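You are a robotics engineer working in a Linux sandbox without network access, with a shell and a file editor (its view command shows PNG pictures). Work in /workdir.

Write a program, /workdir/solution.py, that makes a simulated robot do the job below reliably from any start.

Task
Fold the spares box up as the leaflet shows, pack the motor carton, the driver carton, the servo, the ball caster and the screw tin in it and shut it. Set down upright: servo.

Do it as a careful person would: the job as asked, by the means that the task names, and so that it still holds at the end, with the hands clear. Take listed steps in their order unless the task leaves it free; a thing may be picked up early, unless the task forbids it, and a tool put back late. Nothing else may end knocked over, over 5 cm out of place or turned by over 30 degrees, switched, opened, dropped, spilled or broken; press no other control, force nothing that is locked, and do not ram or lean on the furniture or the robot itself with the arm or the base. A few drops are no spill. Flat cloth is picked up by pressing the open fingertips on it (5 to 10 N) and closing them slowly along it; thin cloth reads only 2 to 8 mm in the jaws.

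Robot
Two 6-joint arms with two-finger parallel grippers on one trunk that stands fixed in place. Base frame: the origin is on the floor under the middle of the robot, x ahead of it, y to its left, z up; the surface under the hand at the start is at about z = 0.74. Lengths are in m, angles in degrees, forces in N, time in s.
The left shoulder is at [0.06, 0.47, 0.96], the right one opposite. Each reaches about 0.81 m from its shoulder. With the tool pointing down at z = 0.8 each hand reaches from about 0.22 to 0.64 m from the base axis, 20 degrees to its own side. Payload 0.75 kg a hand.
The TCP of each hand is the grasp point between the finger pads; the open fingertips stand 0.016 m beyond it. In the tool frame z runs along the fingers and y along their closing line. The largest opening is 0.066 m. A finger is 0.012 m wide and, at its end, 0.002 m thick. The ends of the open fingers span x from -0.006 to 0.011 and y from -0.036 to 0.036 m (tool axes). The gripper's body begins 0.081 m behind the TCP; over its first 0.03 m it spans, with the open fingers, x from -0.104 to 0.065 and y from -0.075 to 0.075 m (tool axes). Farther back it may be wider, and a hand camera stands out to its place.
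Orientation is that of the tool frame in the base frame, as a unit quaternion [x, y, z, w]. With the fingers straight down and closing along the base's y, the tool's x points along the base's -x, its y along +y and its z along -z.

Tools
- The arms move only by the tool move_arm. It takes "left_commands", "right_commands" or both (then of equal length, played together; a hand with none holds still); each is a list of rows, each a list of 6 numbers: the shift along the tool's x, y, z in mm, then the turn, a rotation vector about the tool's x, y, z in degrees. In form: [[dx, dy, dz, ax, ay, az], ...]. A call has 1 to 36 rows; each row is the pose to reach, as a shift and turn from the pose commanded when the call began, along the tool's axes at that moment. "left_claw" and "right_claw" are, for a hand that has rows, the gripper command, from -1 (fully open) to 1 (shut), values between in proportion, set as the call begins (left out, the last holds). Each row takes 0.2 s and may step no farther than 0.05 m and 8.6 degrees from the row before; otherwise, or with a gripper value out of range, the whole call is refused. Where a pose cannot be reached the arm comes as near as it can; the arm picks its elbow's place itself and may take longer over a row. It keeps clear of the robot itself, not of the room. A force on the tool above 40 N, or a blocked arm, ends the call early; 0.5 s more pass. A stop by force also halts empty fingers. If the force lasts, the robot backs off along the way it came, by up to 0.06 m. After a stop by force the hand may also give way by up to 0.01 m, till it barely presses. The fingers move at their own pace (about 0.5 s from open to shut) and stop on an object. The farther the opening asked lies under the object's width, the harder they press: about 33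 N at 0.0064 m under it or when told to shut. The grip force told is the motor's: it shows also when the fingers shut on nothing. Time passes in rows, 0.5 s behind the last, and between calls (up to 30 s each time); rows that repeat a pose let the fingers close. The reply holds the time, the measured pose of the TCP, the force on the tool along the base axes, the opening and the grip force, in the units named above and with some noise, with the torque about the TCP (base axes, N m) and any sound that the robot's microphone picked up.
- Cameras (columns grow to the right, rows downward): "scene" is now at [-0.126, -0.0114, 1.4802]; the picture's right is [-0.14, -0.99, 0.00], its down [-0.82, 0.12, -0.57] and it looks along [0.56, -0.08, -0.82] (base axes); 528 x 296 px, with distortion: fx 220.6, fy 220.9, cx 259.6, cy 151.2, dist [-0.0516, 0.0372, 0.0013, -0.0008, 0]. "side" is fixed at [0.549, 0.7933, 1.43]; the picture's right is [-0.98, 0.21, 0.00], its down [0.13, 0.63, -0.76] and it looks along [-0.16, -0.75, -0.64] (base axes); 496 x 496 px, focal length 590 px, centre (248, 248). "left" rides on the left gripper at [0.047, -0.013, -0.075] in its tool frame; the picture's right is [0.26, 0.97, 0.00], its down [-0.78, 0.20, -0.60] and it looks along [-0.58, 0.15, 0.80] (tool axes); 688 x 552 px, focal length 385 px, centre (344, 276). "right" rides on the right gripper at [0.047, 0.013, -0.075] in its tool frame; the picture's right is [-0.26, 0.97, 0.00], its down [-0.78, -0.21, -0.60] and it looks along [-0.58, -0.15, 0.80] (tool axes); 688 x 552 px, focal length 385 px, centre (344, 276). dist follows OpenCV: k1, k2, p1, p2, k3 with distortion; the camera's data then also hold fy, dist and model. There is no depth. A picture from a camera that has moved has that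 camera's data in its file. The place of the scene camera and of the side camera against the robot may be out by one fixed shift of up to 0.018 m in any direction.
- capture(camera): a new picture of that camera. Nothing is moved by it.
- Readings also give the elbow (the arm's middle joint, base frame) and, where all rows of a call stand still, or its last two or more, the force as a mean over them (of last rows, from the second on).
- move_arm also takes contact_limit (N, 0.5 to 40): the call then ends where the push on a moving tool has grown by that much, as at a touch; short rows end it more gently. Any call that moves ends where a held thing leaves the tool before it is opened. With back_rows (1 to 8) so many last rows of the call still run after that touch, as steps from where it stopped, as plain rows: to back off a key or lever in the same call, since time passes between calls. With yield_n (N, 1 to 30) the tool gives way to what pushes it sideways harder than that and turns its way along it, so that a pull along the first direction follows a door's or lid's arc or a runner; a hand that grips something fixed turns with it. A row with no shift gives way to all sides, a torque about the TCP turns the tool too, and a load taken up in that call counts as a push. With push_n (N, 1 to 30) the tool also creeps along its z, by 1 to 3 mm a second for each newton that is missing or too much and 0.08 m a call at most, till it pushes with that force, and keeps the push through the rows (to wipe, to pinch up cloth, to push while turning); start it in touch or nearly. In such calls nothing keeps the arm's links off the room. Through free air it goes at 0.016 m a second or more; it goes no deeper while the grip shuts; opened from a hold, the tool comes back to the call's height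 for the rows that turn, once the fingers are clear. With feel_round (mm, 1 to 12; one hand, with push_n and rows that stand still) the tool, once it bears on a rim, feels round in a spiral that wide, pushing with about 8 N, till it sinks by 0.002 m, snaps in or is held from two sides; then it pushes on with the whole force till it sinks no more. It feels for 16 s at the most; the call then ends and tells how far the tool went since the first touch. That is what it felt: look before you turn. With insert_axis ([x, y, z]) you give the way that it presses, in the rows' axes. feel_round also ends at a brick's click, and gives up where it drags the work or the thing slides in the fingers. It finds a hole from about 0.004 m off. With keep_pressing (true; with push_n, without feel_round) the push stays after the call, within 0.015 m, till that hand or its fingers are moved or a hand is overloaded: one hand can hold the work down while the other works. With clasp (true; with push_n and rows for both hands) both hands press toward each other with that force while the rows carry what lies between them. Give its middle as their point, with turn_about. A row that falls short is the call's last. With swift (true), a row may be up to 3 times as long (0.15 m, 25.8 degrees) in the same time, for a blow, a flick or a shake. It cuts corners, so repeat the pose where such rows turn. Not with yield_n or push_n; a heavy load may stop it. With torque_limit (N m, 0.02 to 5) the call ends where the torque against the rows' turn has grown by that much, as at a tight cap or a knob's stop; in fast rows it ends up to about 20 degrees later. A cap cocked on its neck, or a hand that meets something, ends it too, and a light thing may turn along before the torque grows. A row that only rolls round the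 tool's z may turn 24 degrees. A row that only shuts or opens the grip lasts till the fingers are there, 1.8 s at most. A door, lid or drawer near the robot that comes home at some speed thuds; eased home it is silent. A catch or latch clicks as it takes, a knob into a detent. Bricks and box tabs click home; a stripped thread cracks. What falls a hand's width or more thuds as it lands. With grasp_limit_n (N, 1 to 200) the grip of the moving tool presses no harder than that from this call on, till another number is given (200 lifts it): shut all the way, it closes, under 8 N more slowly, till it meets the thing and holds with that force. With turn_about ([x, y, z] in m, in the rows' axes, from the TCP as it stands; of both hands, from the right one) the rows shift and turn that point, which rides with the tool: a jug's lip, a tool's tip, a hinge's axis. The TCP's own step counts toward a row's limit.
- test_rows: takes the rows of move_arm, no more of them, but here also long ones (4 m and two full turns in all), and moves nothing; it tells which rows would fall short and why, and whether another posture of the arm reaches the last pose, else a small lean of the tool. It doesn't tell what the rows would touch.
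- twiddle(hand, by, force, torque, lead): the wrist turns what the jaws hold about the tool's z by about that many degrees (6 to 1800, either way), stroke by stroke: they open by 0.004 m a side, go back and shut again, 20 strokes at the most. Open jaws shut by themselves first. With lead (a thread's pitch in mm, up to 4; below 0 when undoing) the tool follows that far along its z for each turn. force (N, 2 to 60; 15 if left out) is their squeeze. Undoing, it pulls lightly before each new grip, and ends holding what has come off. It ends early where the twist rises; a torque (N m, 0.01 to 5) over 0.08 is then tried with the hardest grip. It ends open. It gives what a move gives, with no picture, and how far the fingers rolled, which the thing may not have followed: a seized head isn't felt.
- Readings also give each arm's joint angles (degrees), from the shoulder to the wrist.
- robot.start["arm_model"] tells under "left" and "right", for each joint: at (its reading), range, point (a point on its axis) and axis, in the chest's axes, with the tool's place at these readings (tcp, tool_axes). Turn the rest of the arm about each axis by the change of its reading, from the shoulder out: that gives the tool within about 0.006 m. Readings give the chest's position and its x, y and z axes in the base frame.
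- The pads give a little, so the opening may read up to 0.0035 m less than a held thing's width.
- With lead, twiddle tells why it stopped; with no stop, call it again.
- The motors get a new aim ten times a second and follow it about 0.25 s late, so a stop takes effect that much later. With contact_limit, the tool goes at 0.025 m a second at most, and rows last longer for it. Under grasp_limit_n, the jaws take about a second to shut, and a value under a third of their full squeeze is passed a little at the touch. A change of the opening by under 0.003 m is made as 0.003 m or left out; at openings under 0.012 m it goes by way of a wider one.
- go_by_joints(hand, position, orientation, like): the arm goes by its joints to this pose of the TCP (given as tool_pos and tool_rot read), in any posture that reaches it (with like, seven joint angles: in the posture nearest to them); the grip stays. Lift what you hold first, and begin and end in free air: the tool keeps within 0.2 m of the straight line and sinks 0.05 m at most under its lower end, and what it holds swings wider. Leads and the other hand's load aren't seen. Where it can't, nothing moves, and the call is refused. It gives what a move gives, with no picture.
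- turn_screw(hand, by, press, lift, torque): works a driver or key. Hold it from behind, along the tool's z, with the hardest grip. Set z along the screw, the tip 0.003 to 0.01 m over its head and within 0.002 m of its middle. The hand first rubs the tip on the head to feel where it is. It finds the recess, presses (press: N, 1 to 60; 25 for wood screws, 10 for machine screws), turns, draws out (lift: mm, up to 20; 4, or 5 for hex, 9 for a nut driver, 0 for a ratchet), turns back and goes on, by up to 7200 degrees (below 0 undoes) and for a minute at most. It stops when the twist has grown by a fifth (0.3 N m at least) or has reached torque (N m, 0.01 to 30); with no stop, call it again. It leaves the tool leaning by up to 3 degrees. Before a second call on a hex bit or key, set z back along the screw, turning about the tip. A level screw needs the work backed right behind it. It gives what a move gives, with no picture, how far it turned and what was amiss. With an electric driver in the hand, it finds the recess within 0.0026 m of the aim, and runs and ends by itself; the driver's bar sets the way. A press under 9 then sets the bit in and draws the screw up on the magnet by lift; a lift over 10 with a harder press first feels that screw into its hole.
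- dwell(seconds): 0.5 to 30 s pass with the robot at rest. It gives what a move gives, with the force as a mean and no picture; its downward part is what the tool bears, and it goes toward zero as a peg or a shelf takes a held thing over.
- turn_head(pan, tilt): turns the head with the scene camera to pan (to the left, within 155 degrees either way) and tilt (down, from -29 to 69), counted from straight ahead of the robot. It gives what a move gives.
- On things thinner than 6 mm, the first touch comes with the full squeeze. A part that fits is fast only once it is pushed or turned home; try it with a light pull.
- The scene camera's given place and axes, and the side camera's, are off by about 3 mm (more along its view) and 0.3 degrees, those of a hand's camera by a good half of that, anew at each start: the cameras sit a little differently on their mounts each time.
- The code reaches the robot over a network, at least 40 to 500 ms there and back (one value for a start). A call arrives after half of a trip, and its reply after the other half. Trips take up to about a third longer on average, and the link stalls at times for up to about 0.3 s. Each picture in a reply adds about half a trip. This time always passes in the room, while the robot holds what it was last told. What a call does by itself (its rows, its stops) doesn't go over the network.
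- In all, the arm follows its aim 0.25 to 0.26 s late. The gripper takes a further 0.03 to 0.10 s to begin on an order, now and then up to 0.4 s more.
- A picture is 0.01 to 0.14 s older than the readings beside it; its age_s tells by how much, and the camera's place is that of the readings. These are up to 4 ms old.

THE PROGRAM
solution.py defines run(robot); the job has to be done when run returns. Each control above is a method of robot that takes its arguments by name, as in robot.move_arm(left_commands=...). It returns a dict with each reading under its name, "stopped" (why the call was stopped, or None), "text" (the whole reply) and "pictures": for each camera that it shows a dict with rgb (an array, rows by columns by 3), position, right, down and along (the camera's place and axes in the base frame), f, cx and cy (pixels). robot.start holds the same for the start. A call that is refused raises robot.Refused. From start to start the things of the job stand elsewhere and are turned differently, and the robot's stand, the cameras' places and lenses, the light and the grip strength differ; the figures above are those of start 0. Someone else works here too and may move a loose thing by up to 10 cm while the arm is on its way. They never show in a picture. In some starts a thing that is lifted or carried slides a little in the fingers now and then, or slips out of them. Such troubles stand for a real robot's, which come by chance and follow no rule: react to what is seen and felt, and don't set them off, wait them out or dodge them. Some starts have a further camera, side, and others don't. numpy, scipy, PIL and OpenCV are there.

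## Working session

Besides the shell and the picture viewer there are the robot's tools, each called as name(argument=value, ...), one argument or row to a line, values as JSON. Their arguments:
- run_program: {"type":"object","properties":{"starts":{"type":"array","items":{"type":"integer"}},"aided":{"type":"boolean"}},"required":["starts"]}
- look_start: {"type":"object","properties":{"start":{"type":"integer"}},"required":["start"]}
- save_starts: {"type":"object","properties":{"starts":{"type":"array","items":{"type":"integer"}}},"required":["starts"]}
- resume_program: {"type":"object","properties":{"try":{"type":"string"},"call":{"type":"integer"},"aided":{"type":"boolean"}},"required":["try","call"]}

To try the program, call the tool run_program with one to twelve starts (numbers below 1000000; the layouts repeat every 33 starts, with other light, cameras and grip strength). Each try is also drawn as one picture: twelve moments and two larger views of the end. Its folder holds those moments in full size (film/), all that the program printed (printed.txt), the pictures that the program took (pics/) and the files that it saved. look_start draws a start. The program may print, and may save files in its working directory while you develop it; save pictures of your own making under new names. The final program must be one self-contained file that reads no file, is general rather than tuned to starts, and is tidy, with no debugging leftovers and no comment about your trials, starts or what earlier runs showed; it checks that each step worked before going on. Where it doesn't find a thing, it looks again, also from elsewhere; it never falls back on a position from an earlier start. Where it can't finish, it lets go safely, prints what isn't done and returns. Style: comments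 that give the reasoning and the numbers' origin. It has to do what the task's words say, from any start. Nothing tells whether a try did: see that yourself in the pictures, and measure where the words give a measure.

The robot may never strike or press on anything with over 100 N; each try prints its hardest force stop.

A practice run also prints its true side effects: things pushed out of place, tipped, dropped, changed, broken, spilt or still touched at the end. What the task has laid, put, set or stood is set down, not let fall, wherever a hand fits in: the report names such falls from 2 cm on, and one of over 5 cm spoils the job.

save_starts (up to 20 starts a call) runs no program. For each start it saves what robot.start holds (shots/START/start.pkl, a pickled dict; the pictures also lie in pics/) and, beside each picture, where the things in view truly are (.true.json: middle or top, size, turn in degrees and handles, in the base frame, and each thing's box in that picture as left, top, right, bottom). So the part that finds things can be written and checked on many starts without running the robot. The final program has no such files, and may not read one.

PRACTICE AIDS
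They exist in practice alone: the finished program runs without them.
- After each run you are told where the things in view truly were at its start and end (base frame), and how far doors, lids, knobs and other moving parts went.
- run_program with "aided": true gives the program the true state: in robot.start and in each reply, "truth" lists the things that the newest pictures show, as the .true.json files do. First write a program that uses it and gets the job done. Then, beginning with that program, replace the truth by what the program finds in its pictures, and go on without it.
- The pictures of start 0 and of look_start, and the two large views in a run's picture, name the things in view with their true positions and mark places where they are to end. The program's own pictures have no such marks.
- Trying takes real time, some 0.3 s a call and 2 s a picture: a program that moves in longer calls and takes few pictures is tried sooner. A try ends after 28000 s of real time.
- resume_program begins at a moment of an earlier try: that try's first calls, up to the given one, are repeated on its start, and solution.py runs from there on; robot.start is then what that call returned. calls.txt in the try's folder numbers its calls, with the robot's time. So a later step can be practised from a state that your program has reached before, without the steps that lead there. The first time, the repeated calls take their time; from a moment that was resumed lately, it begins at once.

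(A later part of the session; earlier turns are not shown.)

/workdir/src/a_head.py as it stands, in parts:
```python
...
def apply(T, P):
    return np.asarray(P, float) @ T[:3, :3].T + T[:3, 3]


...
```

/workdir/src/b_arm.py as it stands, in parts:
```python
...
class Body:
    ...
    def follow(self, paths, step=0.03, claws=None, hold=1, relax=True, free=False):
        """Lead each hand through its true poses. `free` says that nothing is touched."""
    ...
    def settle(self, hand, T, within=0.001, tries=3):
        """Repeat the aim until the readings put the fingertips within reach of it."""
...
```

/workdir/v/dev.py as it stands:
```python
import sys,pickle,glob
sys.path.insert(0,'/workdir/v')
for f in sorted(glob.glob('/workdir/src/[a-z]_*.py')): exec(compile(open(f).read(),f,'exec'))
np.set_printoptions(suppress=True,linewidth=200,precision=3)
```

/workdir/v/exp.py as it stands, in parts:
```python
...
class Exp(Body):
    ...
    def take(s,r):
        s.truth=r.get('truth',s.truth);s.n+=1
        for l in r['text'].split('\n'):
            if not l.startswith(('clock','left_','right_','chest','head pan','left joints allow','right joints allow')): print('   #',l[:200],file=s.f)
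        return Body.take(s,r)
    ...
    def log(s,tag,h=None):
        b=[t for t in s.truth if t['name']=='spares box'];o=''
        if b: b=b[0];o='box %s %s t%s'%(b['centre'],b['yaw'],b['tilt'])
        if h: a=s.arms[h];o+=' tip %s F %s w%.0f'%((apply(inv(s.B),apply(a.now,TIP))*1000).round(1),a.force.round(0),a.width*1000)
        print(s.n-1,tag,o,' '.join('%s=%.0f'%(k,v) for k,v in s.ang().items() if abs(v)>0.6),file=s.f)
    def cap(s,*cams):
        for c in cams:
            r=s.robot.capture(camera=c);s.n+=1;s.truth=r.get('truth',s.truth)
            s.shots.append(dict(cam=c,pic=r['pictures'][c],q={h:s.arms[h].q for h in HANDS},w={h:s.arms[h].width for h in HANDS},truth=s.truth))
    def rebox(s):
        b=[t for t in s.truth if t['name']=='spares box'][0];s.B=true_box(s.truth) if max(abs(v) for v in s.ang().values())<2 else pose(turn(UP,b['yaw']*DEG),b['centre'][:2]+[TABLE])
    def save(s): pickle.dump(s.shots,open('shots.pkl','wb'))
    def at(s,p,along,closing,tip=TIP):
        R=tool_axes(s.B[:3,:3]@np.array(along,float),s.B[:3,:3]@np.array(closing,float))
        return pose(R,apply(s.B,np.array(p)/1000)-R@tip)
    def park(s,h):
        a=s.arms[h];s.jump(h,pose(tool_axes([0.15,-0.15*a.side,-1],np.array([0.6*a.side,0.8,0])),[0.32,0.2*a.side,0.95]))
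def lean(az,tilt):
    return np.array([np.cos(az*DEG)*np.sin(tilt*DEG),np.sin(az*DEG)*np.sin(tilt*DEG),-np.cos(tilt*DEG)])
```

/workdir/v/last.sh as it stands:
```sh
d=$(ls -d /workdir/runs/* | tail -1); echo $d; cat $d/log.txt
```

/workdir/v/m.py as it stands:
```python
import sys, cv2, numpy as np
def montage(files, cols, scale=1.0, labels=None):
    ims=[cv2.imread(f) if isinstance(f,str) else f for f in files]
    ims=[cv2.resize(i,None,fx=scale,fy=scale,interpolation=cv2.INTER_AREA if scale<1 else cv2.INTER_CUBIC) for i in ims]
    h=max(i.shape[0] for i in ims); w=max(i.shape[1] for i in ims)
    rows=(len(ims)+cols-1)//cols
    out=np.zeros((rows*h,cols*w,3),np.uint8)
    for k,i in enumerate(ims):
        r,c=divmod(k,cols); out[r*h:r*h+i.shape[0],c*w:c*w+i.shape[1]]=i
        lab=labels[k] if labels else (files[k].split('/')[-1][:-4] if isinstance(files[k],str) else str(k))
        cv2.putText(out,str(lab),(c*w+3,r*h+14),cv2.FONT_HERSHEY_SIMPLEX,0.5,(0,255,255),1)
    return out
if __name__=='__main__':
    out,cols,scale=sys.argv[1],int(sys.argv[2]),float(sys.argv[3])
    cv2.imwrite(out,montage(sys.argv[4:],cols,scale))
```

```bash
cd /workdir; v/last.sh;  d=$(ls -d runs/* | tail -1); python3 v/m.py v/a.png 4 0.7 $(ls $d/pics/*right.png | tail -4)
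```

```text
/workdir/runs/009_start15
3 start box [0.398, 0.004, 0.741] 11.0 t0 
5 pin box [0.402, 0.001, 0.741] 11.0 t0 tip [12.5 44.1  5.2] F [-8. 10. 14.] w0 
6 drag box [0.424, 0.002, 0.741] 10.0 t0 tip [37.  41.7  5.1] F [-13.   7.  11.] w0 
7 pin box [0.426, 0.002, 0.741] 10.0 t0 tip [39.5 41.   4.7] F [-8.  3. 19.] w0 
8 above box [0.426, 0.002, 0.741] 10.0 t0 tip [-153.6  -19.8   19.2] F [-2. -5. -2.] w0 
9 z8 box [0.426, 0.002, 0.741] 10.0 t0 tip [-152.3  -20.3    6. ] F [ -5. -11.   6.] w0 
10 z2 box [0.427, 0.002, 0.741] 10.0 t0 tip [-151.9  -19.2    2. ] F [ -4. -11.  11.] w0 
11 u-140 box [0.427, 0.002, 0.741] 10.0 t0 tip [-148.7  -16.9    2.1] F [-10. -13.  13.] w0 
12 u-135 box [0.427, 0.002, 0.741] 10.0 t0 tip [-144.6  -15.5    2.1] F [-12. -14.  13.] w0 
13 u-130 box [0.427, 0.002, 0.741] 10.0 t0 tip [-139.9  -14.1    2. ] F [-12. -15.  12.] w0 
14 u-125 box [0.429, 0.003, 0.741] 10.0 t0 tip [-135.9  -13.6    2.2] F [-14. -15.  13.] w0 
17 a5 box [0.43, 0.004, 0.741] 10.0 t0 tip [-133.   -17.1    3.3] F [ 2. 13. -7.] w0 
18 a10 box [0.43, 0.004, 0.741] 10.0 t0 tip [-130.8  -21.     4.4] F [  4.  12. -10.] w0 
19 a20 box [0.43, 0.004, 0.741] 10.0 t0 tip [-129.5  -20.9   12.4] F [-1. -0. -9.] w0 
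21  box [0.43, 0.004, 0.741] 10.0 t0 
22 a30 box [0.43, 0.004, 0.741] 10.0 t0 tip [-126.7  -21.    18.7] F [-1.  0. -8.] w0 
23 a45 box [0.43, 0.004, 0.741] 10.0 t0 tip [-120.9  -21.5   26.2] F [-1. -2. -8.] w0 
24 a60 box [0.431, 0.004, 0.741] 10.0 t0 tip [-114.3  -21.3   31.7] F [-0. -2. -9.] w0 
26  box [0.431, 0.004, 0.741] 10.0 t0 
27 a75 box [0.431, 0.004, 0.741] 10.0 t0 tip [-104.9  -21.4   35.4] F [ -6. -13.   2.] w0 
28 a90 box [0.431, 0.004, 0.741] 10.0 t0 tip [-96.3 -20.4  35.5] F [ -7. -12.   3.] w0 
29 off box [0.431, 0.004, 0.741] 10.0 t0 tip [-154.6  -21.1   94.3] F [ 2.  5. -2.] w0 
30 5s box [0.431, 0.004, 0.741] 10.0 t0 
```

View /workdir/v/a.png

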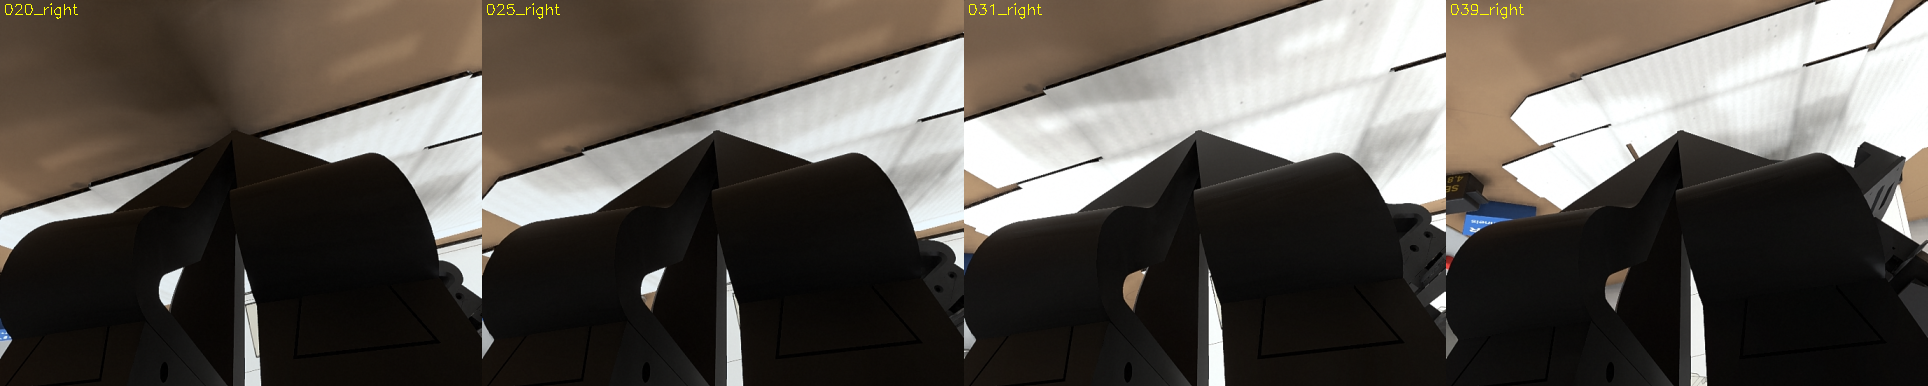

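```bash
cd /workdir; cat > solution.py <<'EOF'
import sys; sys.path.insert(0,'/workdir/v')
from exp import *
def run(robot):
    e=Exp(robot); e.park('left'); e.park('right'); e.take(robot.turn_head(pan=25,tilt=50)); e.log('start')
    P=lambda u,v,z:e.at([u,v,z],lean(-70,25),[1,0,0])
    e.follow({'left':[P(0,60,60),P(0,60,20)]},claws={'left':0},free=True)
    e.follow({'left':[P(0,60,-4)]},step=0.005,relax=False)
    e.follow({'left':[P(0,60,-4),P(45,130,-4)]},step=0.005,relax=False)
    e.follow({'left':[P(45,130,-16)]},step=0.005,relax=False); e.log('pin','left')
    def test(name,edge,az,tilt,width,closing,tip,push,zs=0):
        e.rebox(); d=np.array([np.cos(az*DEG),np.sin(az*DEG),0]); edge=np.array(edge,float)
        Q=lambda s,z:e.at(edge+d*s+[0,0,z],lean(az,tilt),closing,tip=np.array(tip))
        def lg(t):
            a=e.arms['right'];x=apply(inv(e.B),apply(a.now,tip))*1000-edge; e.log('%s %s s=%.1f z=%.1f F%s'%(name,t,x@d,x[2],a.force.round()))
        e.follow({'right':[Q(-10,90),Q(-10,12)]},claws={'right':width},free=True); e.settle('right',Q(-10,8))
        e.follow({'right':[Q(-8,zs)]},step=0.004,relax=False); lg('down')
        for s in (4,push):
            e.follow({'right':[Q(s,zs)]},step=0.004,relax=False); lg('push')
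        e.cap('right')
        for z in (4,10,18):
            e.follow({'right':[Q(push+z/4,z)]},step=0.002,relax=False); lg('lift')
        e.cap('right')
        e.follow({'right':[Q(-25,20),Q(-25,90)]}); lg('off')
    test('A',[-110,-132.3,0],90,35,0,[0,1,0],[0.005,0,0.0155],16,1)
    test('B',[-110,-132.3,0],90,58,0.066,[0,1,0],[0.005,-0.034,0.0155],16)
    test('C',[0,-171.7,0],90,58,0.066,[0,1,0],[0.005,-0.034,0.0155],16)
    test('D',[-137.5,-30,0],0,20,0,[0,1,0],[0.0,0,0.0155],30,1)
    e.save()
EOF
```

```text
(no output)
```

run_program(
  starts=[15],
  aided=true,
)

```text
start 15: the program ran to its end; ended at 95 s after 55 calls; force stops 1, the hardest at 40 N; side effects: spares is still touched; picture: runs/010_start15/film.png
truly, at the start (base frame, m): spares box middle [0.398, 0.004, 0.741], turned 11.0 degrees; motor carton middle [0.591, -0.226, 0.755], turned -20.0 degrees; spares box inside top [0.398, 0.006, 0.743], turned 11.0 degrees; driver carton middle [0.447, -0.222, 0.749], turned -128.0 degrees; servo middle [0.388, -0.228, 0.755], turned -94.0 degrees; ball caster middle [0.555, -0.151, 0.751], turned -4.0 degrees; screw tin middle [0.309, -0.207, 0.75], turned -152.0 degrees; spares box back wall middle [0.38, 0.102, 0.741], turned to -0.0 degrees (shut 90.0, open 0.0); spares box left side middle [0.286, -0.017, 0.741], turned to 0.0 degrees (shut 90.0, open 0.0); spares box left back ear middle [0.268, 0.08, 0.741], turned to 0.0 degrees (shut 90.0, open 0.0); spares box front wall middle [0.417, -0.093, 0.741], turned to -0.0 degrees (shut 90.0, open 0.0); spares box right side middle [0.511, 0.026, 0.741], turned to 0.0 degrees (shut 90.0, open 0.0); spares box left front ear middle [0.305, -0.117, 0.741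], turned to -0.0 degrees (shut 90.0, open 0.0); spares box lid middle [0.363, 0.194, 0.741], turned to 0.0 degrees (shut 90.0, open 0.0); spares box right back ear middle [0.492, 0.123, 0.741], turned to 0.0 degrees (shut 90.0, open 0.0); spares box wall top middle [0.422, -0.119, 0.741], turned to -0.0 degrees (shut 90.0, open 0.0)
truly, at the end (base frame, m): spares box middle [0.432, 0.077, 0.741], turned 2.0 degrees; motor carton middle [0.591, -0.226, 0.755], turned -20.0 degrees; spares box inside top [0.432, 0.078, 0.743], turned 2.0 degrees; driver carton middle [0.447, -0.222, 0.749], turned -128.0 degrees; servo middle [0.388, -0.228, 0.755], turned -94.0 degrees; ball caster middle [0.555, -0.151, 0.751], turned -4.0 degrees; screw tin middle [0.309, -0.207, 0.75], turned -152.0 degrees; spares box back wall middle [0.429, 0.176, 0.741], turned to 0.0 degrees (shut 90.0, open 0.0); spares box left back ear middle [0.315, 0.172, 0.742], turned to 0.1 degrees (shut 90.0, open 0.0); spares box right back ear middle [0.543, 0.179, 0.742], turned to 0.2 degrees (shut 90.0, open 0.0); spares box left side middle [0.318, 0.073, 0.741], turned to 0.0 degrees (shut 90.0, open 0.0); spares box right side middle [0.546, 0.08, 0.742], turned to 0.1 degrees (shut 90.0, open 0.0); spares box lid middle [0.426, 0.27, 0.741], turned to -0.0 degrees (shut 90.0, open 0.0); spares box left front ear middle [0.322, -0.029, 0.742], turned to 0.8 degrees (shut 90.0, open 0.0); spares box front wall middle [0.435, -0.023, 0.742], turned to 0.0 degrees (shut 90.0, open 0.0); spares box left lid wing middle [0.322, 0.269, 0.742], turned to 0.0 degrees (shut 90.0, open 0.0)
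truly, parts that move: spares box back wall turns from 90 (shut) to 0 (open) degrees: -0 at the start, -0 to 0.2 on the way, 0 at the end; spares box left side turns from 90 (shut) to 0 (open) degrees: 0 at the start, 0 to 0.3 on the way, 0 at the end; spares box left back ear turns from 90 (shut) to 0 (open) degrees: 0 at the start, 0 to 0.1 on the way, 0.1 at the end; spares box front wall turns from 90 (shut) to 0 (open) degrees: -0 at the start, -0 to -0 on the way, 0 at the end; spares box right side turns from 90 (shut) to 0 (open) degrees: 0 at the start, 0 to 0.1 on the way, 0.1 at the end; spares box left front ear turns from 90 (shut) to 0 (open) degrees: -0 at the start, -0 to 3.9 on the way, 0.8 at the end; spares box lid turns from 90 (shut) to 0 (open) degrees: 0 at the start, -0.2 to 0 on the way, -0 at the end; spares box right back ear turns from 90 (shut) to 0 (open) degrees: 0 at the start, 0 to 0.2 on the way, 0.2 at the end
stopped: stopped in row 4 (right hand): the force on the tool passed its limit at 40 N (the readings are from after the stop); the commanded pose is now the measured one
```

```bash
cd /workdir; v/last.sh;  d=$(ls -d runs/* | tail -1); python3 v/m.py v/a.png 4 0.7 $(ls $d/pics/*right.png | tail -8)
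```

```text
/workdir/runs/010_start15
3 start box [0.398, 0.004, 0.741] 11.0 t0 
7 pin box [0.428, 0.06, 0.741] 9.0 t0 tip [ 49.7 120.7   4.6] F [-12.   8.  25.] w0 
10 A down s=-7.6 z=1.4 F[-8. -9.  6.] box [0.428, 0.06, 0.741] 9.0 t0 
11 A push s=-1.1 z=1.1 F[ -7. -14.  11.] box [0.428, 0.06, 0.741] 9.0 t0 
12 A push s=8.7 z=1.1 F[-12. -21.  13.] box [0.428, 0.063, 0.741] 5.0 t0 
14 A lift s=9.0 z=1.4 F[ -2. -12.  -5.] box [0.428, 0.063, 0.741] 5.0 t0 
15 A lift s=9.4 z=2.7 F[  9.  -0. -11.] box [0.428, 0.063, 0.741] 5.0 t0 nFE=1
16 A lift s=19.6 z=15.4 F[-1. -2. -8.] box [0.428, 0.063, 0.741] 5.0 t0 
18 A off s=-25.8 z=87.3 F[ 5.  4. -2.] box [0.428, 0.063, 0.741] 5.0 t0 
21 B down s=-7.5 z=1.2 F[-7. -9. 10.] box [0.428, 0.063, 0.741] 5.0 t0 
22 B push s=-1.5 z=1.0 F[-10. -21.  15.] box [0.428, 0.063, 0.741] 5.0 t0 
   # stops so far: 1, the hardest at 40 N
   # stopped in row 4 (right hand): the force on the tool passed its limit at 40 N (the readings are from after the stop); the commanded pose is now the measured one
23 B push s=0.7 z=1.4 F[2. 3. 1.] box [0.43, 0.065, 0.741] 4.0 t0 
   # stops so far: 1, the hardest at 40 N
25 B lift s=16.3 z=5.2 F[ -7. -10.   4.] box [0.431, 0.075, 0.741] 1.0 t0 nFE=4
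   # stops so far: 1, the hardest at 40 N
26 B lift s=20.3 z=16.7 F[-1. -2. -9.] box [0.431, 0.076, 0.741] 1.0 t0 nFE=1
   # stops so far: 1, the hardest at 40 N
27 B lift s=20.9 z=23.4 F[  8.   6. -10.] box [0.431, 0.076, 0.741] 1.0 t0 nFE=1
   # stops so far: 1, the hardest at 40 N
29 B off s=-26.8 z=94.2 F[ 1. -0. -4.] box [0.431, 0.076, 0.741] 1.0 t0 nFE=1
   # stops so far: 1, the hardest at 40 N
   # stops so far: 1, the hardest at 40 N
   # stops so far: 1, the hardest at 40 N
   # stops so far: 1, the hardest at 40 N
   # stops so far: 1, the hardest at 40 N
34 C down s=-6.0 z=7.2 F[-10.  -7.   7.] box [0.431, 0.076, 0.741] 1.0 t0 
   # stops so far: 1, the hardest at 40 N
35 C push s=4.8 z=6.1 F[-11.  -7.   6.] box [0.431, 0.076, 0.741] 1.0 t0 
   # stops so far: 1, the hardest at 40 N
36 C push s=17.4 z=6.9 F[-10.  -7.   6.] box [0.431, 0.076, 0.741] 1.0 t0 
   # stops so far: 1, the hardest at 40 N
38 C lift s=17.7 z=6.0 F[-6. -4.  2.] box [0.431, 0.076, 0.741] 1.0 t0 
   # stops so far: 1, the hardest at 40 N
39 C lift s=19.9 z=16.3 F[  7.   3. -10.] box [0.431, 0.076, 0.741] 1.0 t0 
   # stops so far: 1, the hardest at 40 N
40 C lift s=21.1 z=24.0 F[ 14.   8. -10.] box [0.431, 0.076, 0.741] 1.0 t0 
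   # stops so far: 1, the hardest at 40 N
42 C off s=-25.4 z=95.6 F[-0. -1. -2.] box [0.431, 0.076, 0.741] 1.0 t0 
   # stops so far: 1, the hardest at 40 N
   # stops so far: 1, the hardest at 40 N
   # stops so far: 1, the hardest at 40 N
   # stops so far: 1, the hardest at 40 N
   # stops so far: 1, the hardest at 40 N
47 D down s=-6.3 z=4.3 F[ -6. -12.   3.] box [0.431, 0.076, 0.741] 1.0 t0 nFE=1
   # stops so far: 1, the hardest at 40 N
48 D push s=4.3 z=5.0 F[ -8. -20.   5.] box [0.431, 0.076, 0.741] 1.0 t0 nFE=1
   # stops so far: 1, the hardest at 40 N
49 D push s=29.2 z=6.6 F[ -8. -15.   6.] box [0.432, 0.077, 0.741] 2.0 t0 nFE=1
   # stops so far: 1, the hardest at 40 N
51 D lift s=31.8 z=6.8 F[ -7. -18.   3.] box [0.432, 0.077, 0.741] 2.0 t0 nFE=1
   # stops so far: 1, the hardest at 40 N
52 D lift s=32.7 z=7.2 F[ -6. -16.   2.] box [0.432, 0.077, 0.741] 2.0 t0 nFE=1
   # stops so far: 1, the hardest at 40 N
53 D lift s=35.3 z=23.4 F[ 0. -1. -8.] box [0.432, 0.077, 0.741] 2.0 t0 nFE=1
   # stops so far: 1, the hardest at 40 N
55 D off s=-24.7 z=95.6 F[-0.  2. -1.] box [0.432, 0.077, 0.741] 2.0 t0 nFE=1
```

View /workdir/v/a.png

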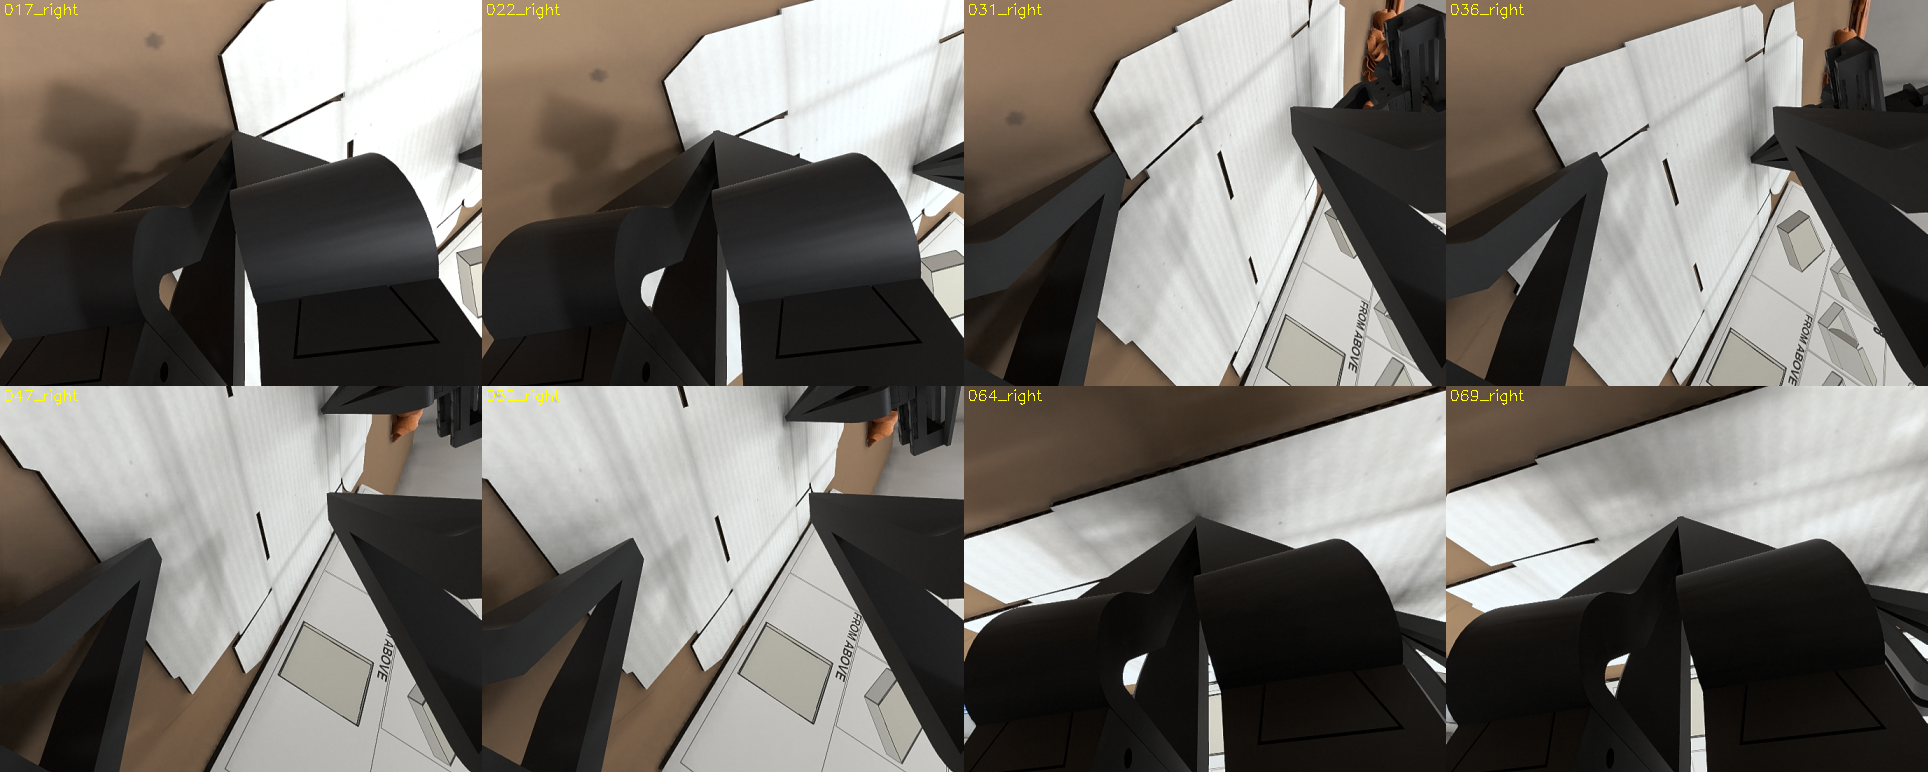

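```bash
cd /workdir; ls; ls src v runs
```

```text
pics
runs
shots
solution.py
src
start0
v
runs:
003_start0
004_start26
005_start15
005_start48
005_start81
006_start15
007_start15
008_start15
009_start15
010_start15

src:
a_head.py
b_arm.py

v:
__pycache__
a.png
avg.npy
avg.py
b.png
cal.pkl
cal.py
cal2.py
cal3.py
cal4.py
cal5.py
cal6.py
dev.py
err15.pkl
exp.py
fing.py
flat.py
g.py
kin.py
last.sh
m.py
show_avg.py
```

```bash
cd /workdir; cat src/a_head.py src/b_arm.py v/dev.py v/exp.py solution.py v/last.sh
```

```text
import numpy as np
import cv2
from scipy.spatial.transform import Rotation as Rot

HANDS = ("left", "right")
TABLE = 0.74            # height of the table top, as the task gives it
UP = np.array([0.0, 0.0, 1.0])
DEG = np.pi / 180


class GiveUp(Exception):
    """A step could not be done, even after trying again."""


# ---------------------------------------------------------------- geometry

def unit(v):
    v = np.asarray(v, float)
    return v / np.linalg.norm(v, axis=-1, keepdims=True)


def turn(axis, angle):
    """Rotation matrix about a unit axis (Rodrigues), angle in radians."""
    x, y, z = axis
    k = np.array([[0, -z, y], [z, 0, -x], [-y, x, 0]])
    return np.eye(3) + np.sin(angle) * k + (1 - np.cos(angle)) * (k @ k)


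def rotvec(R):
    return cv2.Rodrigues(np.ascontiguousarray(R[:3, :3]))[0][:, 0]


def pose(R=None, p=(0, 0, 0)):
    T = np.eye(4)
    if R is not None:
        T[:3, :3] = R
    T[:3, 3] = p
    return T


def twist(x):
    """Pose from a shift and a rotation vector."""
    return pose(cv2.Rodrigues(np.array(x[3:6], float))[0], x[:3])


def inv(T):
    R = T[:3, :3].T
    return pose(R, -R @ T[:3, 3])


def apply(T, P):
    return np.asarray(P, float) @ T[:3, :3].T + T[:3, 3]


def shifted(T, d):
    return pose(T[:3, :3], T[:3, 3] + d)


def blend(A, B, s):
    R = A[:3, :3] @ cv2.Rodrigues(s * rotvec(A[:3, :3].T @ B[:3, :3]))[0]
    return pose(R, (1 - s) * A[:3, 3] + s * B[:3, 3])


def apart(A, B):
    """Distance and angle between two poses."""
    return np.linalg.norm(A[:3, 3] - B[:3, 3]), np.linalg.norm(rotvec(A[:3, :3].T @ B[:3, :3]))


def wrap(a):
    return (a + np.pi) % (2 * np.pi) - np.pi


def tool_axes(along, closing):
    """Tool orientation: fingers along `along`, closing line nearest to `closing`."""
    z = unit(along)
    y = unit(closing - z * np.dot(closing, z))
    return np.stack([np.cross(y, z), y, z], 1)


# ---------------------------------------------------------------- the arms

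JOINTS = [0, 1, 3, 4, 5, 6]     # the third joint of the readings is a dummy
TIP = np.array([0.005, 0.0, 0.0155])    # end of the shut fingers in the tool frame
OPEN = 0.066


class Arm:
    """Kinematics of one arm, the errors of its readings and the friction of its joints."""

    # Spread of the error terms before anything is seen: joint zeros (6), shift (3) and
    # tilt (2) of the base, sag of shoulder and elbow per N m (2), scale of the waist (1),
    # and the seat of the hand camera (6). They follow the task's "millimetres and degrees".
    SPREAD = np.r_[np.array([1.2, 1.5, 1.5, 3, 3, 3]) * DEG, [0.004] * 3, [0.5 * DEG] * 2,
                   [0.06 * DEG] * 2, 0.006, [0.0016] * 3, [0.2 * DEG] * 3]

    def __init__(self, start, hand):
        self.hand = hand
        self.side = 1 if hand == "left" else -1
        model, chest = start["arm_model"][hand], np.array(start["chest position"])
        self.q0 = np.radians(model["at"])[JOINTS]
        self.points = np.array(model["point"])[JOINTS] + chest
        self.axes = unit(np.array(model["axis"])[JOINTS])
        self.limits = np.radians(model["range"])[JOINTS]
        self.home = pose(Rot.from_matrix(np.array(model["tool_axes"]).T).as_matrix(),
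                         model["tcp"] + chest)
        self.shoulder = self.points[1]
        self.mount = pose(Rot.from_euler("ZXZ", [-90 - 14.83 * self.side, 36.65, 180],
                                         degrees=True).as_matrix(),
                          (0.0474, -0.0126 * self.side, -0.0753))
        self.errors = np.zeros(len(self.SPREAD))
        self.q = self.q0.copy()
        self.command = self.home.copy()     # pose that the motors were last told
        self.goal = None                    # true pose last aimed at
        self.width = start[hand + "_width"]
        self.force = np.zeros(3)
        # Command less reading while a joint turns up or down; refined from every free move.
        self.lag_up = np.radians([0.18, -0.1, 0.12, 0.25, 0.3, 0.15])
        self.lag_down = np.radians([-0.22, -2.3, -0.8, -0.25, -0.4, -0.25])

    def chain(self, q):
        """Nominal tool pose, and each joint's point and axis."""
        R, t = np.eye(3), np.zeros(3)
        points, axes = np.empty((6, 3)), np.empty((6, 3))
        for j in range(6):
            p = self.points[j]
            points[j], axes[j] = R @ p + t, R @ self.axes[j]
            r = turn(self.axes[j], q[j] - self.q0[j])
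            t = t + R @ (p - r @ p)
            R = R @ r
        return pose(R, t) @ self.home, points, axes

    def weight(self, q):
        """Rough torque of the arm's own weight on shoulder and elbow (N m)."""
        _, points, _ = self.chain(q)
        radial = unit(points[4] - points[1] - UP * (points[4] - points[1])[2])
        r = (points - points[1]) @ radial
        elbow = 9.81 * (0.7 * (r[3] - r[2]) + 0.75 * (r[5] - r[2]))
        return np.array([elbow + 9.81 * 1.9 * r[2], elbow])

    def actual(self, q, errors=None):
        """True tool pose at the joint readings q."""
        e = self.errors if errors is None else errors
        bent = q + e[:6]
        bent[0] += e[13] * (q[0] - 0.9)
        bent[1:3] += e[11:13] * (self.weight(q) - (7.0, 3.0))
        base = twist(np.r_[0, 0, 0, e[9:11], 0])
        base[:3, 3] = e[6:9] + self.shoulder - base[:3, :3] @ self.shoulder
        return base @ self.chain(bent)[0]

    def camera(self, q, errors=None):
        e = self.errors if errors is None else errors
        return self.actual(q, e) @ self.mount @ twist(e[14:20])

    def nominal_joints(self, T, q, rounds=40):
        """Damped Newton steps to the joints at which the nominal tool is at T."""
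        q = q.copy()
        for _ in range(rounds):
            C, points, axes = self.chain(q)
            miss = np.r_[T[:3, 3] - C[:3, 3], 0.2 * rotvec(T[:3, :3] @ C[:3, :3].T)]
            if miss @ miss < 1e-9:
                break
            J = np.vstack([np.cross(axes, C[:3, 3] - points).T, 0.2 * axes.T])
            step = np.linalg.solve(J.T @ J + 2e-5 * np.eye(6), J.T @ miss)
            q = np.clip(q + step * min(1, 0.4 / max(abs(step).max(), 1e-9)), *self.limits.T)
        return q, np.linalg.norm(miss)

    def solve(self, T, q=None):
        """Joint readings at which the tool truly is at T, and the miss left over."""
        q = self.q if q is None else q
        for _ in range(6):
            aim = T @ inv(self.actual(q)) @ self.chain(q)[0]
            last, (q, miss) = q, self.nominal_joints(aim, q)
            if abs(q - last).max() < 0.004:
                break
        return q, miss

    def read(self, reply):
        """The pose reading is finer than the joint readings, so it is used to refine them."""
        h = self.hand
        T = pose(Rot.from_quat(reply[h + "_tool_rot"]).as_matrix(), reply[h + "_tool_pos"])
        q = np.radians(reply[h + "_joint angles"])[JOINTS]
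        C, points, axes = self.chain(q)
        w = np.array([1 / 1e-4] * 3 + [1 / 1e-3] * 3)
        J = np.vstack([np.cross(axes, C[:3, 3] - points).T, axes.T]) * w[:, None]
        miss = np.r_[T[:3, 3] - C[:3, 3], rotvec(T[:3, :3] @ C[:3, :3].T)] * w
        self.q = q + np.linalg.solve(J.T @ J + np.eye(6) / 1e-3 ** 2, J.T @ miss)
        self.width = reply[h + "_width"]
        self.force = np.array(reply.get(h + "_mean force", reply[h + "_contact_force"]), float)

    @property
    def now(self):
        return self.actual(self.q)

    def lags(self, q):
        """Lag when turning up and down; the shoulder's grows with the weight on it."""
        scale = np.ones(6)
        scale[1] = 0.45 + 0.55 * self.weight(q)[0] / 7.0
        return self.lag_up * scale, self.lag_down * scale, scale

    def commands(self, poses, hold, relax):
        """Motor poses that lead the tool through the true poses in spite of friction.

        A joint starts to turn only when its command leads it by the lag, so the lag is
        added in the direction in which each joint has to go. With `relax` the command
        then returns to the middle of that band, where the joints do not creep.
        """
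        q = at = self.q
        lead = np.zeros(6)
        moved = np.zeros(6)
        out = []
        for T in poses:
            q, miss = self.solve(T, q)
            if miss > 0.004:
                raise GiveUp(f"the {self.hand} arm cannot reach {T[:3, 3].round(3)}")
            step = q - at
            go = abs(step) > 0.04 * DEG
            moved = np.where(go, np.where(np.sign(step) == lead, moved, 0) + abs(step), moved)
            lead = np.where(go, np.sign(step), lead)
            at = np.where(go, q, at)
            up, down, _ = self.lags(q)
            out.append(self.chain(q + (up + down) / 2 + lead * (up - down) / 2)[0])
        self.aim = (q, lead, moved)
        out += [out[-1]] * hold
        if relax:
            out.append(self.chain(q + (up + down) / 2)[0])
        return out

    def learn(self):
        """Refine the lags from where a move through free air has ended."""
        q, lead, moved = self.aim
        miss = np.clip((q - self.q) / self.lags(q)[2], -0.6 * DEG, 0.6 * DEG)
        gain = np.where(moved > 1.0 * DEG, 0.25, 0.0)
        self.lag_up += gain * miss * (lead > 0)
        self.lag_down += gain * miss * (lead < 0)
        self.lag_down = np.minimum(self.lag_down, self.lag_up)


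def line(A, poses, step, angle=7 * DEG):
    """Poses from A through `poses`, no more than `step` apart."""
    out = []
    for B in poses:
        d, a = apart(A, B)
        n = int(max(d / step, a / angle) - 1e-6) + 1
        out += [blend(A, B, (i + 1) / n) for i in range(n)]
        A = B
    return out


class Body:
    """Moves the two arms in terms of true poses."""

    def __init__(self, robot):
        self.robot = robot
        self.arms = {h: Arm(robot.start, h) for h in HANDS}
        self.take(robot.start)

    def take(self, reply):
        self.reply = reply
        for arm in self.arms.values():
            arm.read(reply)
        return reply

    def send(self, commands, claws=None):
        """Play motor poses; the shorter list waits at its end."""
        commands = {h: list(c) for h, c in commands.items()}
        n = max(len(c) for c in commands.values())
        last = {h: self.arms[h].command for h in commands}
        rows = []
        for i in range(n):
            # A row may step 0.05 m and 8.6 degrees; longer steps are split.
            nxt = {h: c[min(i, len(c) - 1)] for h, c in commands.items()}
            gaps = [apart(last[h], nxt[h]) for h in nxt]
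            k = int(max(max(d / 0.048, a / (8.3 * DEG)) for d, a in gaps)) + 1
            rows += [{h: blend(last[h], nxt[h], (j + 1) / k) for h in nxt} for j in range(k)]
            last = nxt
        for i in range(0, len(rows), 36):
            part, call = rows[i:i + 36], {}
            for h in commands:
                origin = inv(self.arms[h].command)
                steps = [origin @ row[h] for row in part]
                call[h + "_commands"] = [np.r_[E[:3, 3] * 1000, rotvec(E) / DEG].tolist() for E in steps]
                self.arms[h].command = part[-1][h]
                if claws and h in claws:
                    call[h + "_claw"] = float(np.clip(1 - 2 * claws[h] / OPEN, -1, 1))
            if self.take(self.robot.move_arm(**call))["stopped"]:
                return self.stopped(commands)
        return True

    def stopped(self, hands):
        print("stopped:", self.reply["stopped"])
        for h in hands:
            arm = self.arms[h]
            arm.command, arm.goal = arm.chain(arm.q)[0], arm.now
        return False

    def follow(self, paths, step=0.03, claws=None, hold=1, relax=True, free=False):
        """Lead each hand through its true poses. `free` says that nothing is touched."""
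        commands = {}
        for h, poses in paths.items():
            arm = self.arms[h]
            commands[h] = arm.commands(line(arm.now, poses, step), hold, relax)
            arm.goal = poses[-1]
        done = self.send(commands, claws)
        if done and free:
            for h in paths:
                self.arms[h].learn()
        return done

    def settle(self, hand, T, within=0.001, tries=3):
        """Repeat the aim until the readings put the fingertips within reach of it."""
        arm = self.arms[hand]
        for _ in range(tries):
            if np.linalg.norm(apply(arm.now, TIP) - apply(T, TIP)) < within:
                return True
            self.follow({hand: [T]})
        return False

    def jump(self, hand, T, like=None):
        """Go by the joints through free air; this also fixes what the motors are told."""
        arm = self.arms[hand]
        q, miss = arm.solve(T, like)
        up, down, _ = arm.lags(q)
        C = arm.chain(q + (up + down) / 2)[0]
        self.take(self.robot.go_by_joints(
            hand=hand, position=C[:3, 3].tolist(), orientation=Rot.from_matrix(C[:3, :3]).as_quat().tolist(),
            like=np.insert(np.degrees(q), 2, 0).tolist()))
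        arm.command, arm.goal = C, T

    def grip(self, hand, width, rows=3):
        self.send({hand: [self.arms[hand].command] * rows}, {hand: width})
import sys,pickle,glob
sys.path.insert(0,'/workdir/v')
for f in sorted(glob.glob('/workdir/src/[a-z]_*.py')): exec(compile(open(f).read(),f,'exec'))
np.set_printoptions(suppress=True,linewidth=200,precision=3)
from dev import *
from flat import true_box
SHORT={'front wall':'fw','wall top':'wt','inner wall':'iw','left side':'nS','right side':'fS','left front ear':'nFE','right front ear':'fFE','left back ear':'nBE','right back ear':'fBE','back wall':'bw','lid':'lid','lid flap':'flap','left lid wing':'nW','right lid wing':'fW'}
class Exp(Body):
    def __init__(s,robot):
        s.f=open('log.txt','w',buffering=1);s.n=0;s.truth=[];s.shots=[]
        Body.__init__(s,robot)
        E=pickle.load(open('/workdir/v/err15.pkl','rb'))
        for h in HANDS: s.arms[h].errors=E[h]
        s.B=true_box(robot.start['truth'])
    def take(s,r):
        s.truth=r.get('truth',s.truth);s.n+=1
        for l in r['text'].split('\n'):
            if not l.startswith(('clock','left_','right_','chest','head pan','left joints allow','right joints allow')): print('   #',l[:200],file=s.f)
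        return Body.take(s,r)
    def ang(s): return {SHORT[t['name'][11:]]:t['now'] for t in s.truth if 'now' in t and t['name'][11:] in SHORT}
    def log(s,tag,h=None):
        b=[t for t in s.truth if t['name']=='spares box'];o=''
        if b: b=b[0];o='box %s %s t%s'%(b['centre'],b['yaw'],b['tilt'])
        if h: a=s.arms[h];o+=' tip %s F %s w%.0f'%((apply(inv(s.B),apply(a.now,TIP))*1000).round(1),a.force.round(0),a.width*1000)
        print(s.n-1,tag,o,' '.join('%s=%.0f'%(k,v) for k,v in s.ang().items() if abs(v)>0.6),file=s.f)
    def cap(s,*cams):
        for c in cams:
            r=s.robot.capture(camera=c);s.n+=1;s.truth=r.get('truth',s.truth)
            s.shots.append(dict(cam=c,pic=r['pictures'][c],q={h:s.arms[h].q for h in HANDS},w={h:s.arms[h].width for h in HANDS},truth=s.truth))
    def rebox(s):
        b=[t for t in s.truth if t['name']=='spares box'][0];s.B=true_box(s.truth) if max(abs(v) for v in s.ang().values())<2 else pose(turn(UP,b['yaw']*DEG),b['centre'][:2]+[TABLE])
    def save(s): pickle.dump(s.shots,open('shots.pkl','wb'))
    def at(s,p,along,closing,tip=TIP):
        R=tool_axes(s.B[:3,:3]@np.array(along,float),s.B[:3,:3]@np.array(closing,float))
        return pose(R,apply(s.B,np.array(p)/1000)-R@tip)
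    def park(s,h):
        a=s.arms[h];s.jump(h,pose(tool_axes([0.15,-0.15*a.side,-1],np.array([0.6*a.side,0.8,0])),[0.32,0.2*a.side,0.95]))
def lean(az,tilt):
    return np.array([np.cos(az*DEG)*np.sin(tilt*DEG),np.sin(az*DEG)*np.sin(tilt*DEG),-np.cos(tilt*DEG)])
import sys; sys.path.insert(0,'/workdir/v')
from exp import *
def run(robot):
    e=Exp(robot); e.park('left'); e.park('right'); e.take(robot.turn_head(pan=25,tilt=50)); e.log('start')
    P=lambda u,v,z:e.at([u,v,z],lean(-70,25),[1,0,0])
    e.follow({'left':[P(0,60,60),P(0,60,20)]},claws={'left':0},free=True)
    e.follow({'left':[P(0,60,-4)]},step=0.005,relax=False)
    e.follow({'left':[P(0,60,-4),P(45,130,-4)]},step=0.005,relax=False)
    e.follow({'left':[P(45,130,-16)]},step=0.005,relax=False); e.log('pin','left')
    def test(name,edge,az,tilt,width,closing,tip,push,zs=0):
        e.rebox(); d=np.array([np.cos(az*DEG),np.sin(az*DEG),0]); edge=np.array(edge,float)
        Q=lambda s,z:e.at(edge+d*s+[0,0,z],lean(az,tilt),closing,tip=np.array(tip))
        def lg(t):
            a=e.arms['right'];x=apply(inv(e.B),apply(a.now,tip))*1000-edge; e.log('%s %s s=%.1f z=%.1f F%s'%(name,t,x@d,x[2],a.force.round()))
        e.follow({'right':[Q(-10,90),Q(-10,12)]},claws={'right':width},free=True); e.settle('right',Q(-10,8))
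        e.follow({'right':[Q(-8,zs)]},step=0.004,relax=False); lg('down')
        for s in (4,push):
            e.follow({'right':[Q(s,zs)]},step=0.004,relax=False); lg('push')
        e.cap('right')
        for z in (4,10,18):
            e.follow({'right':[Q(push+z/4,z)]},step=0.002,relax=False); lg('lift')
        e.cap('right')
        e.follow({'right':[Q(-25,20),Q(-25,90)]}); lg('off')
    test('A',[-110,-132.3,0],90,35,0,[0,1,0],[0.005,0,0.0155],16,1)
    test('B',[-110,-132.3,0],90,58,0.066,[0,1,0],[0.005,-0.034,0.0155],16)
    test('C',[0,-171.7,0],90,58,0.066,[0,1,0],[0.005,-0.034,0.0155],16)
    test('D',[-137.5,-30,0],0,20,0,[0,1,0],[0.0,0,0.0155],30,1)
    e.save()
d=$(ls -d /workdir/runs/* | tail -1); echo $d; cat $d/log.txt
```

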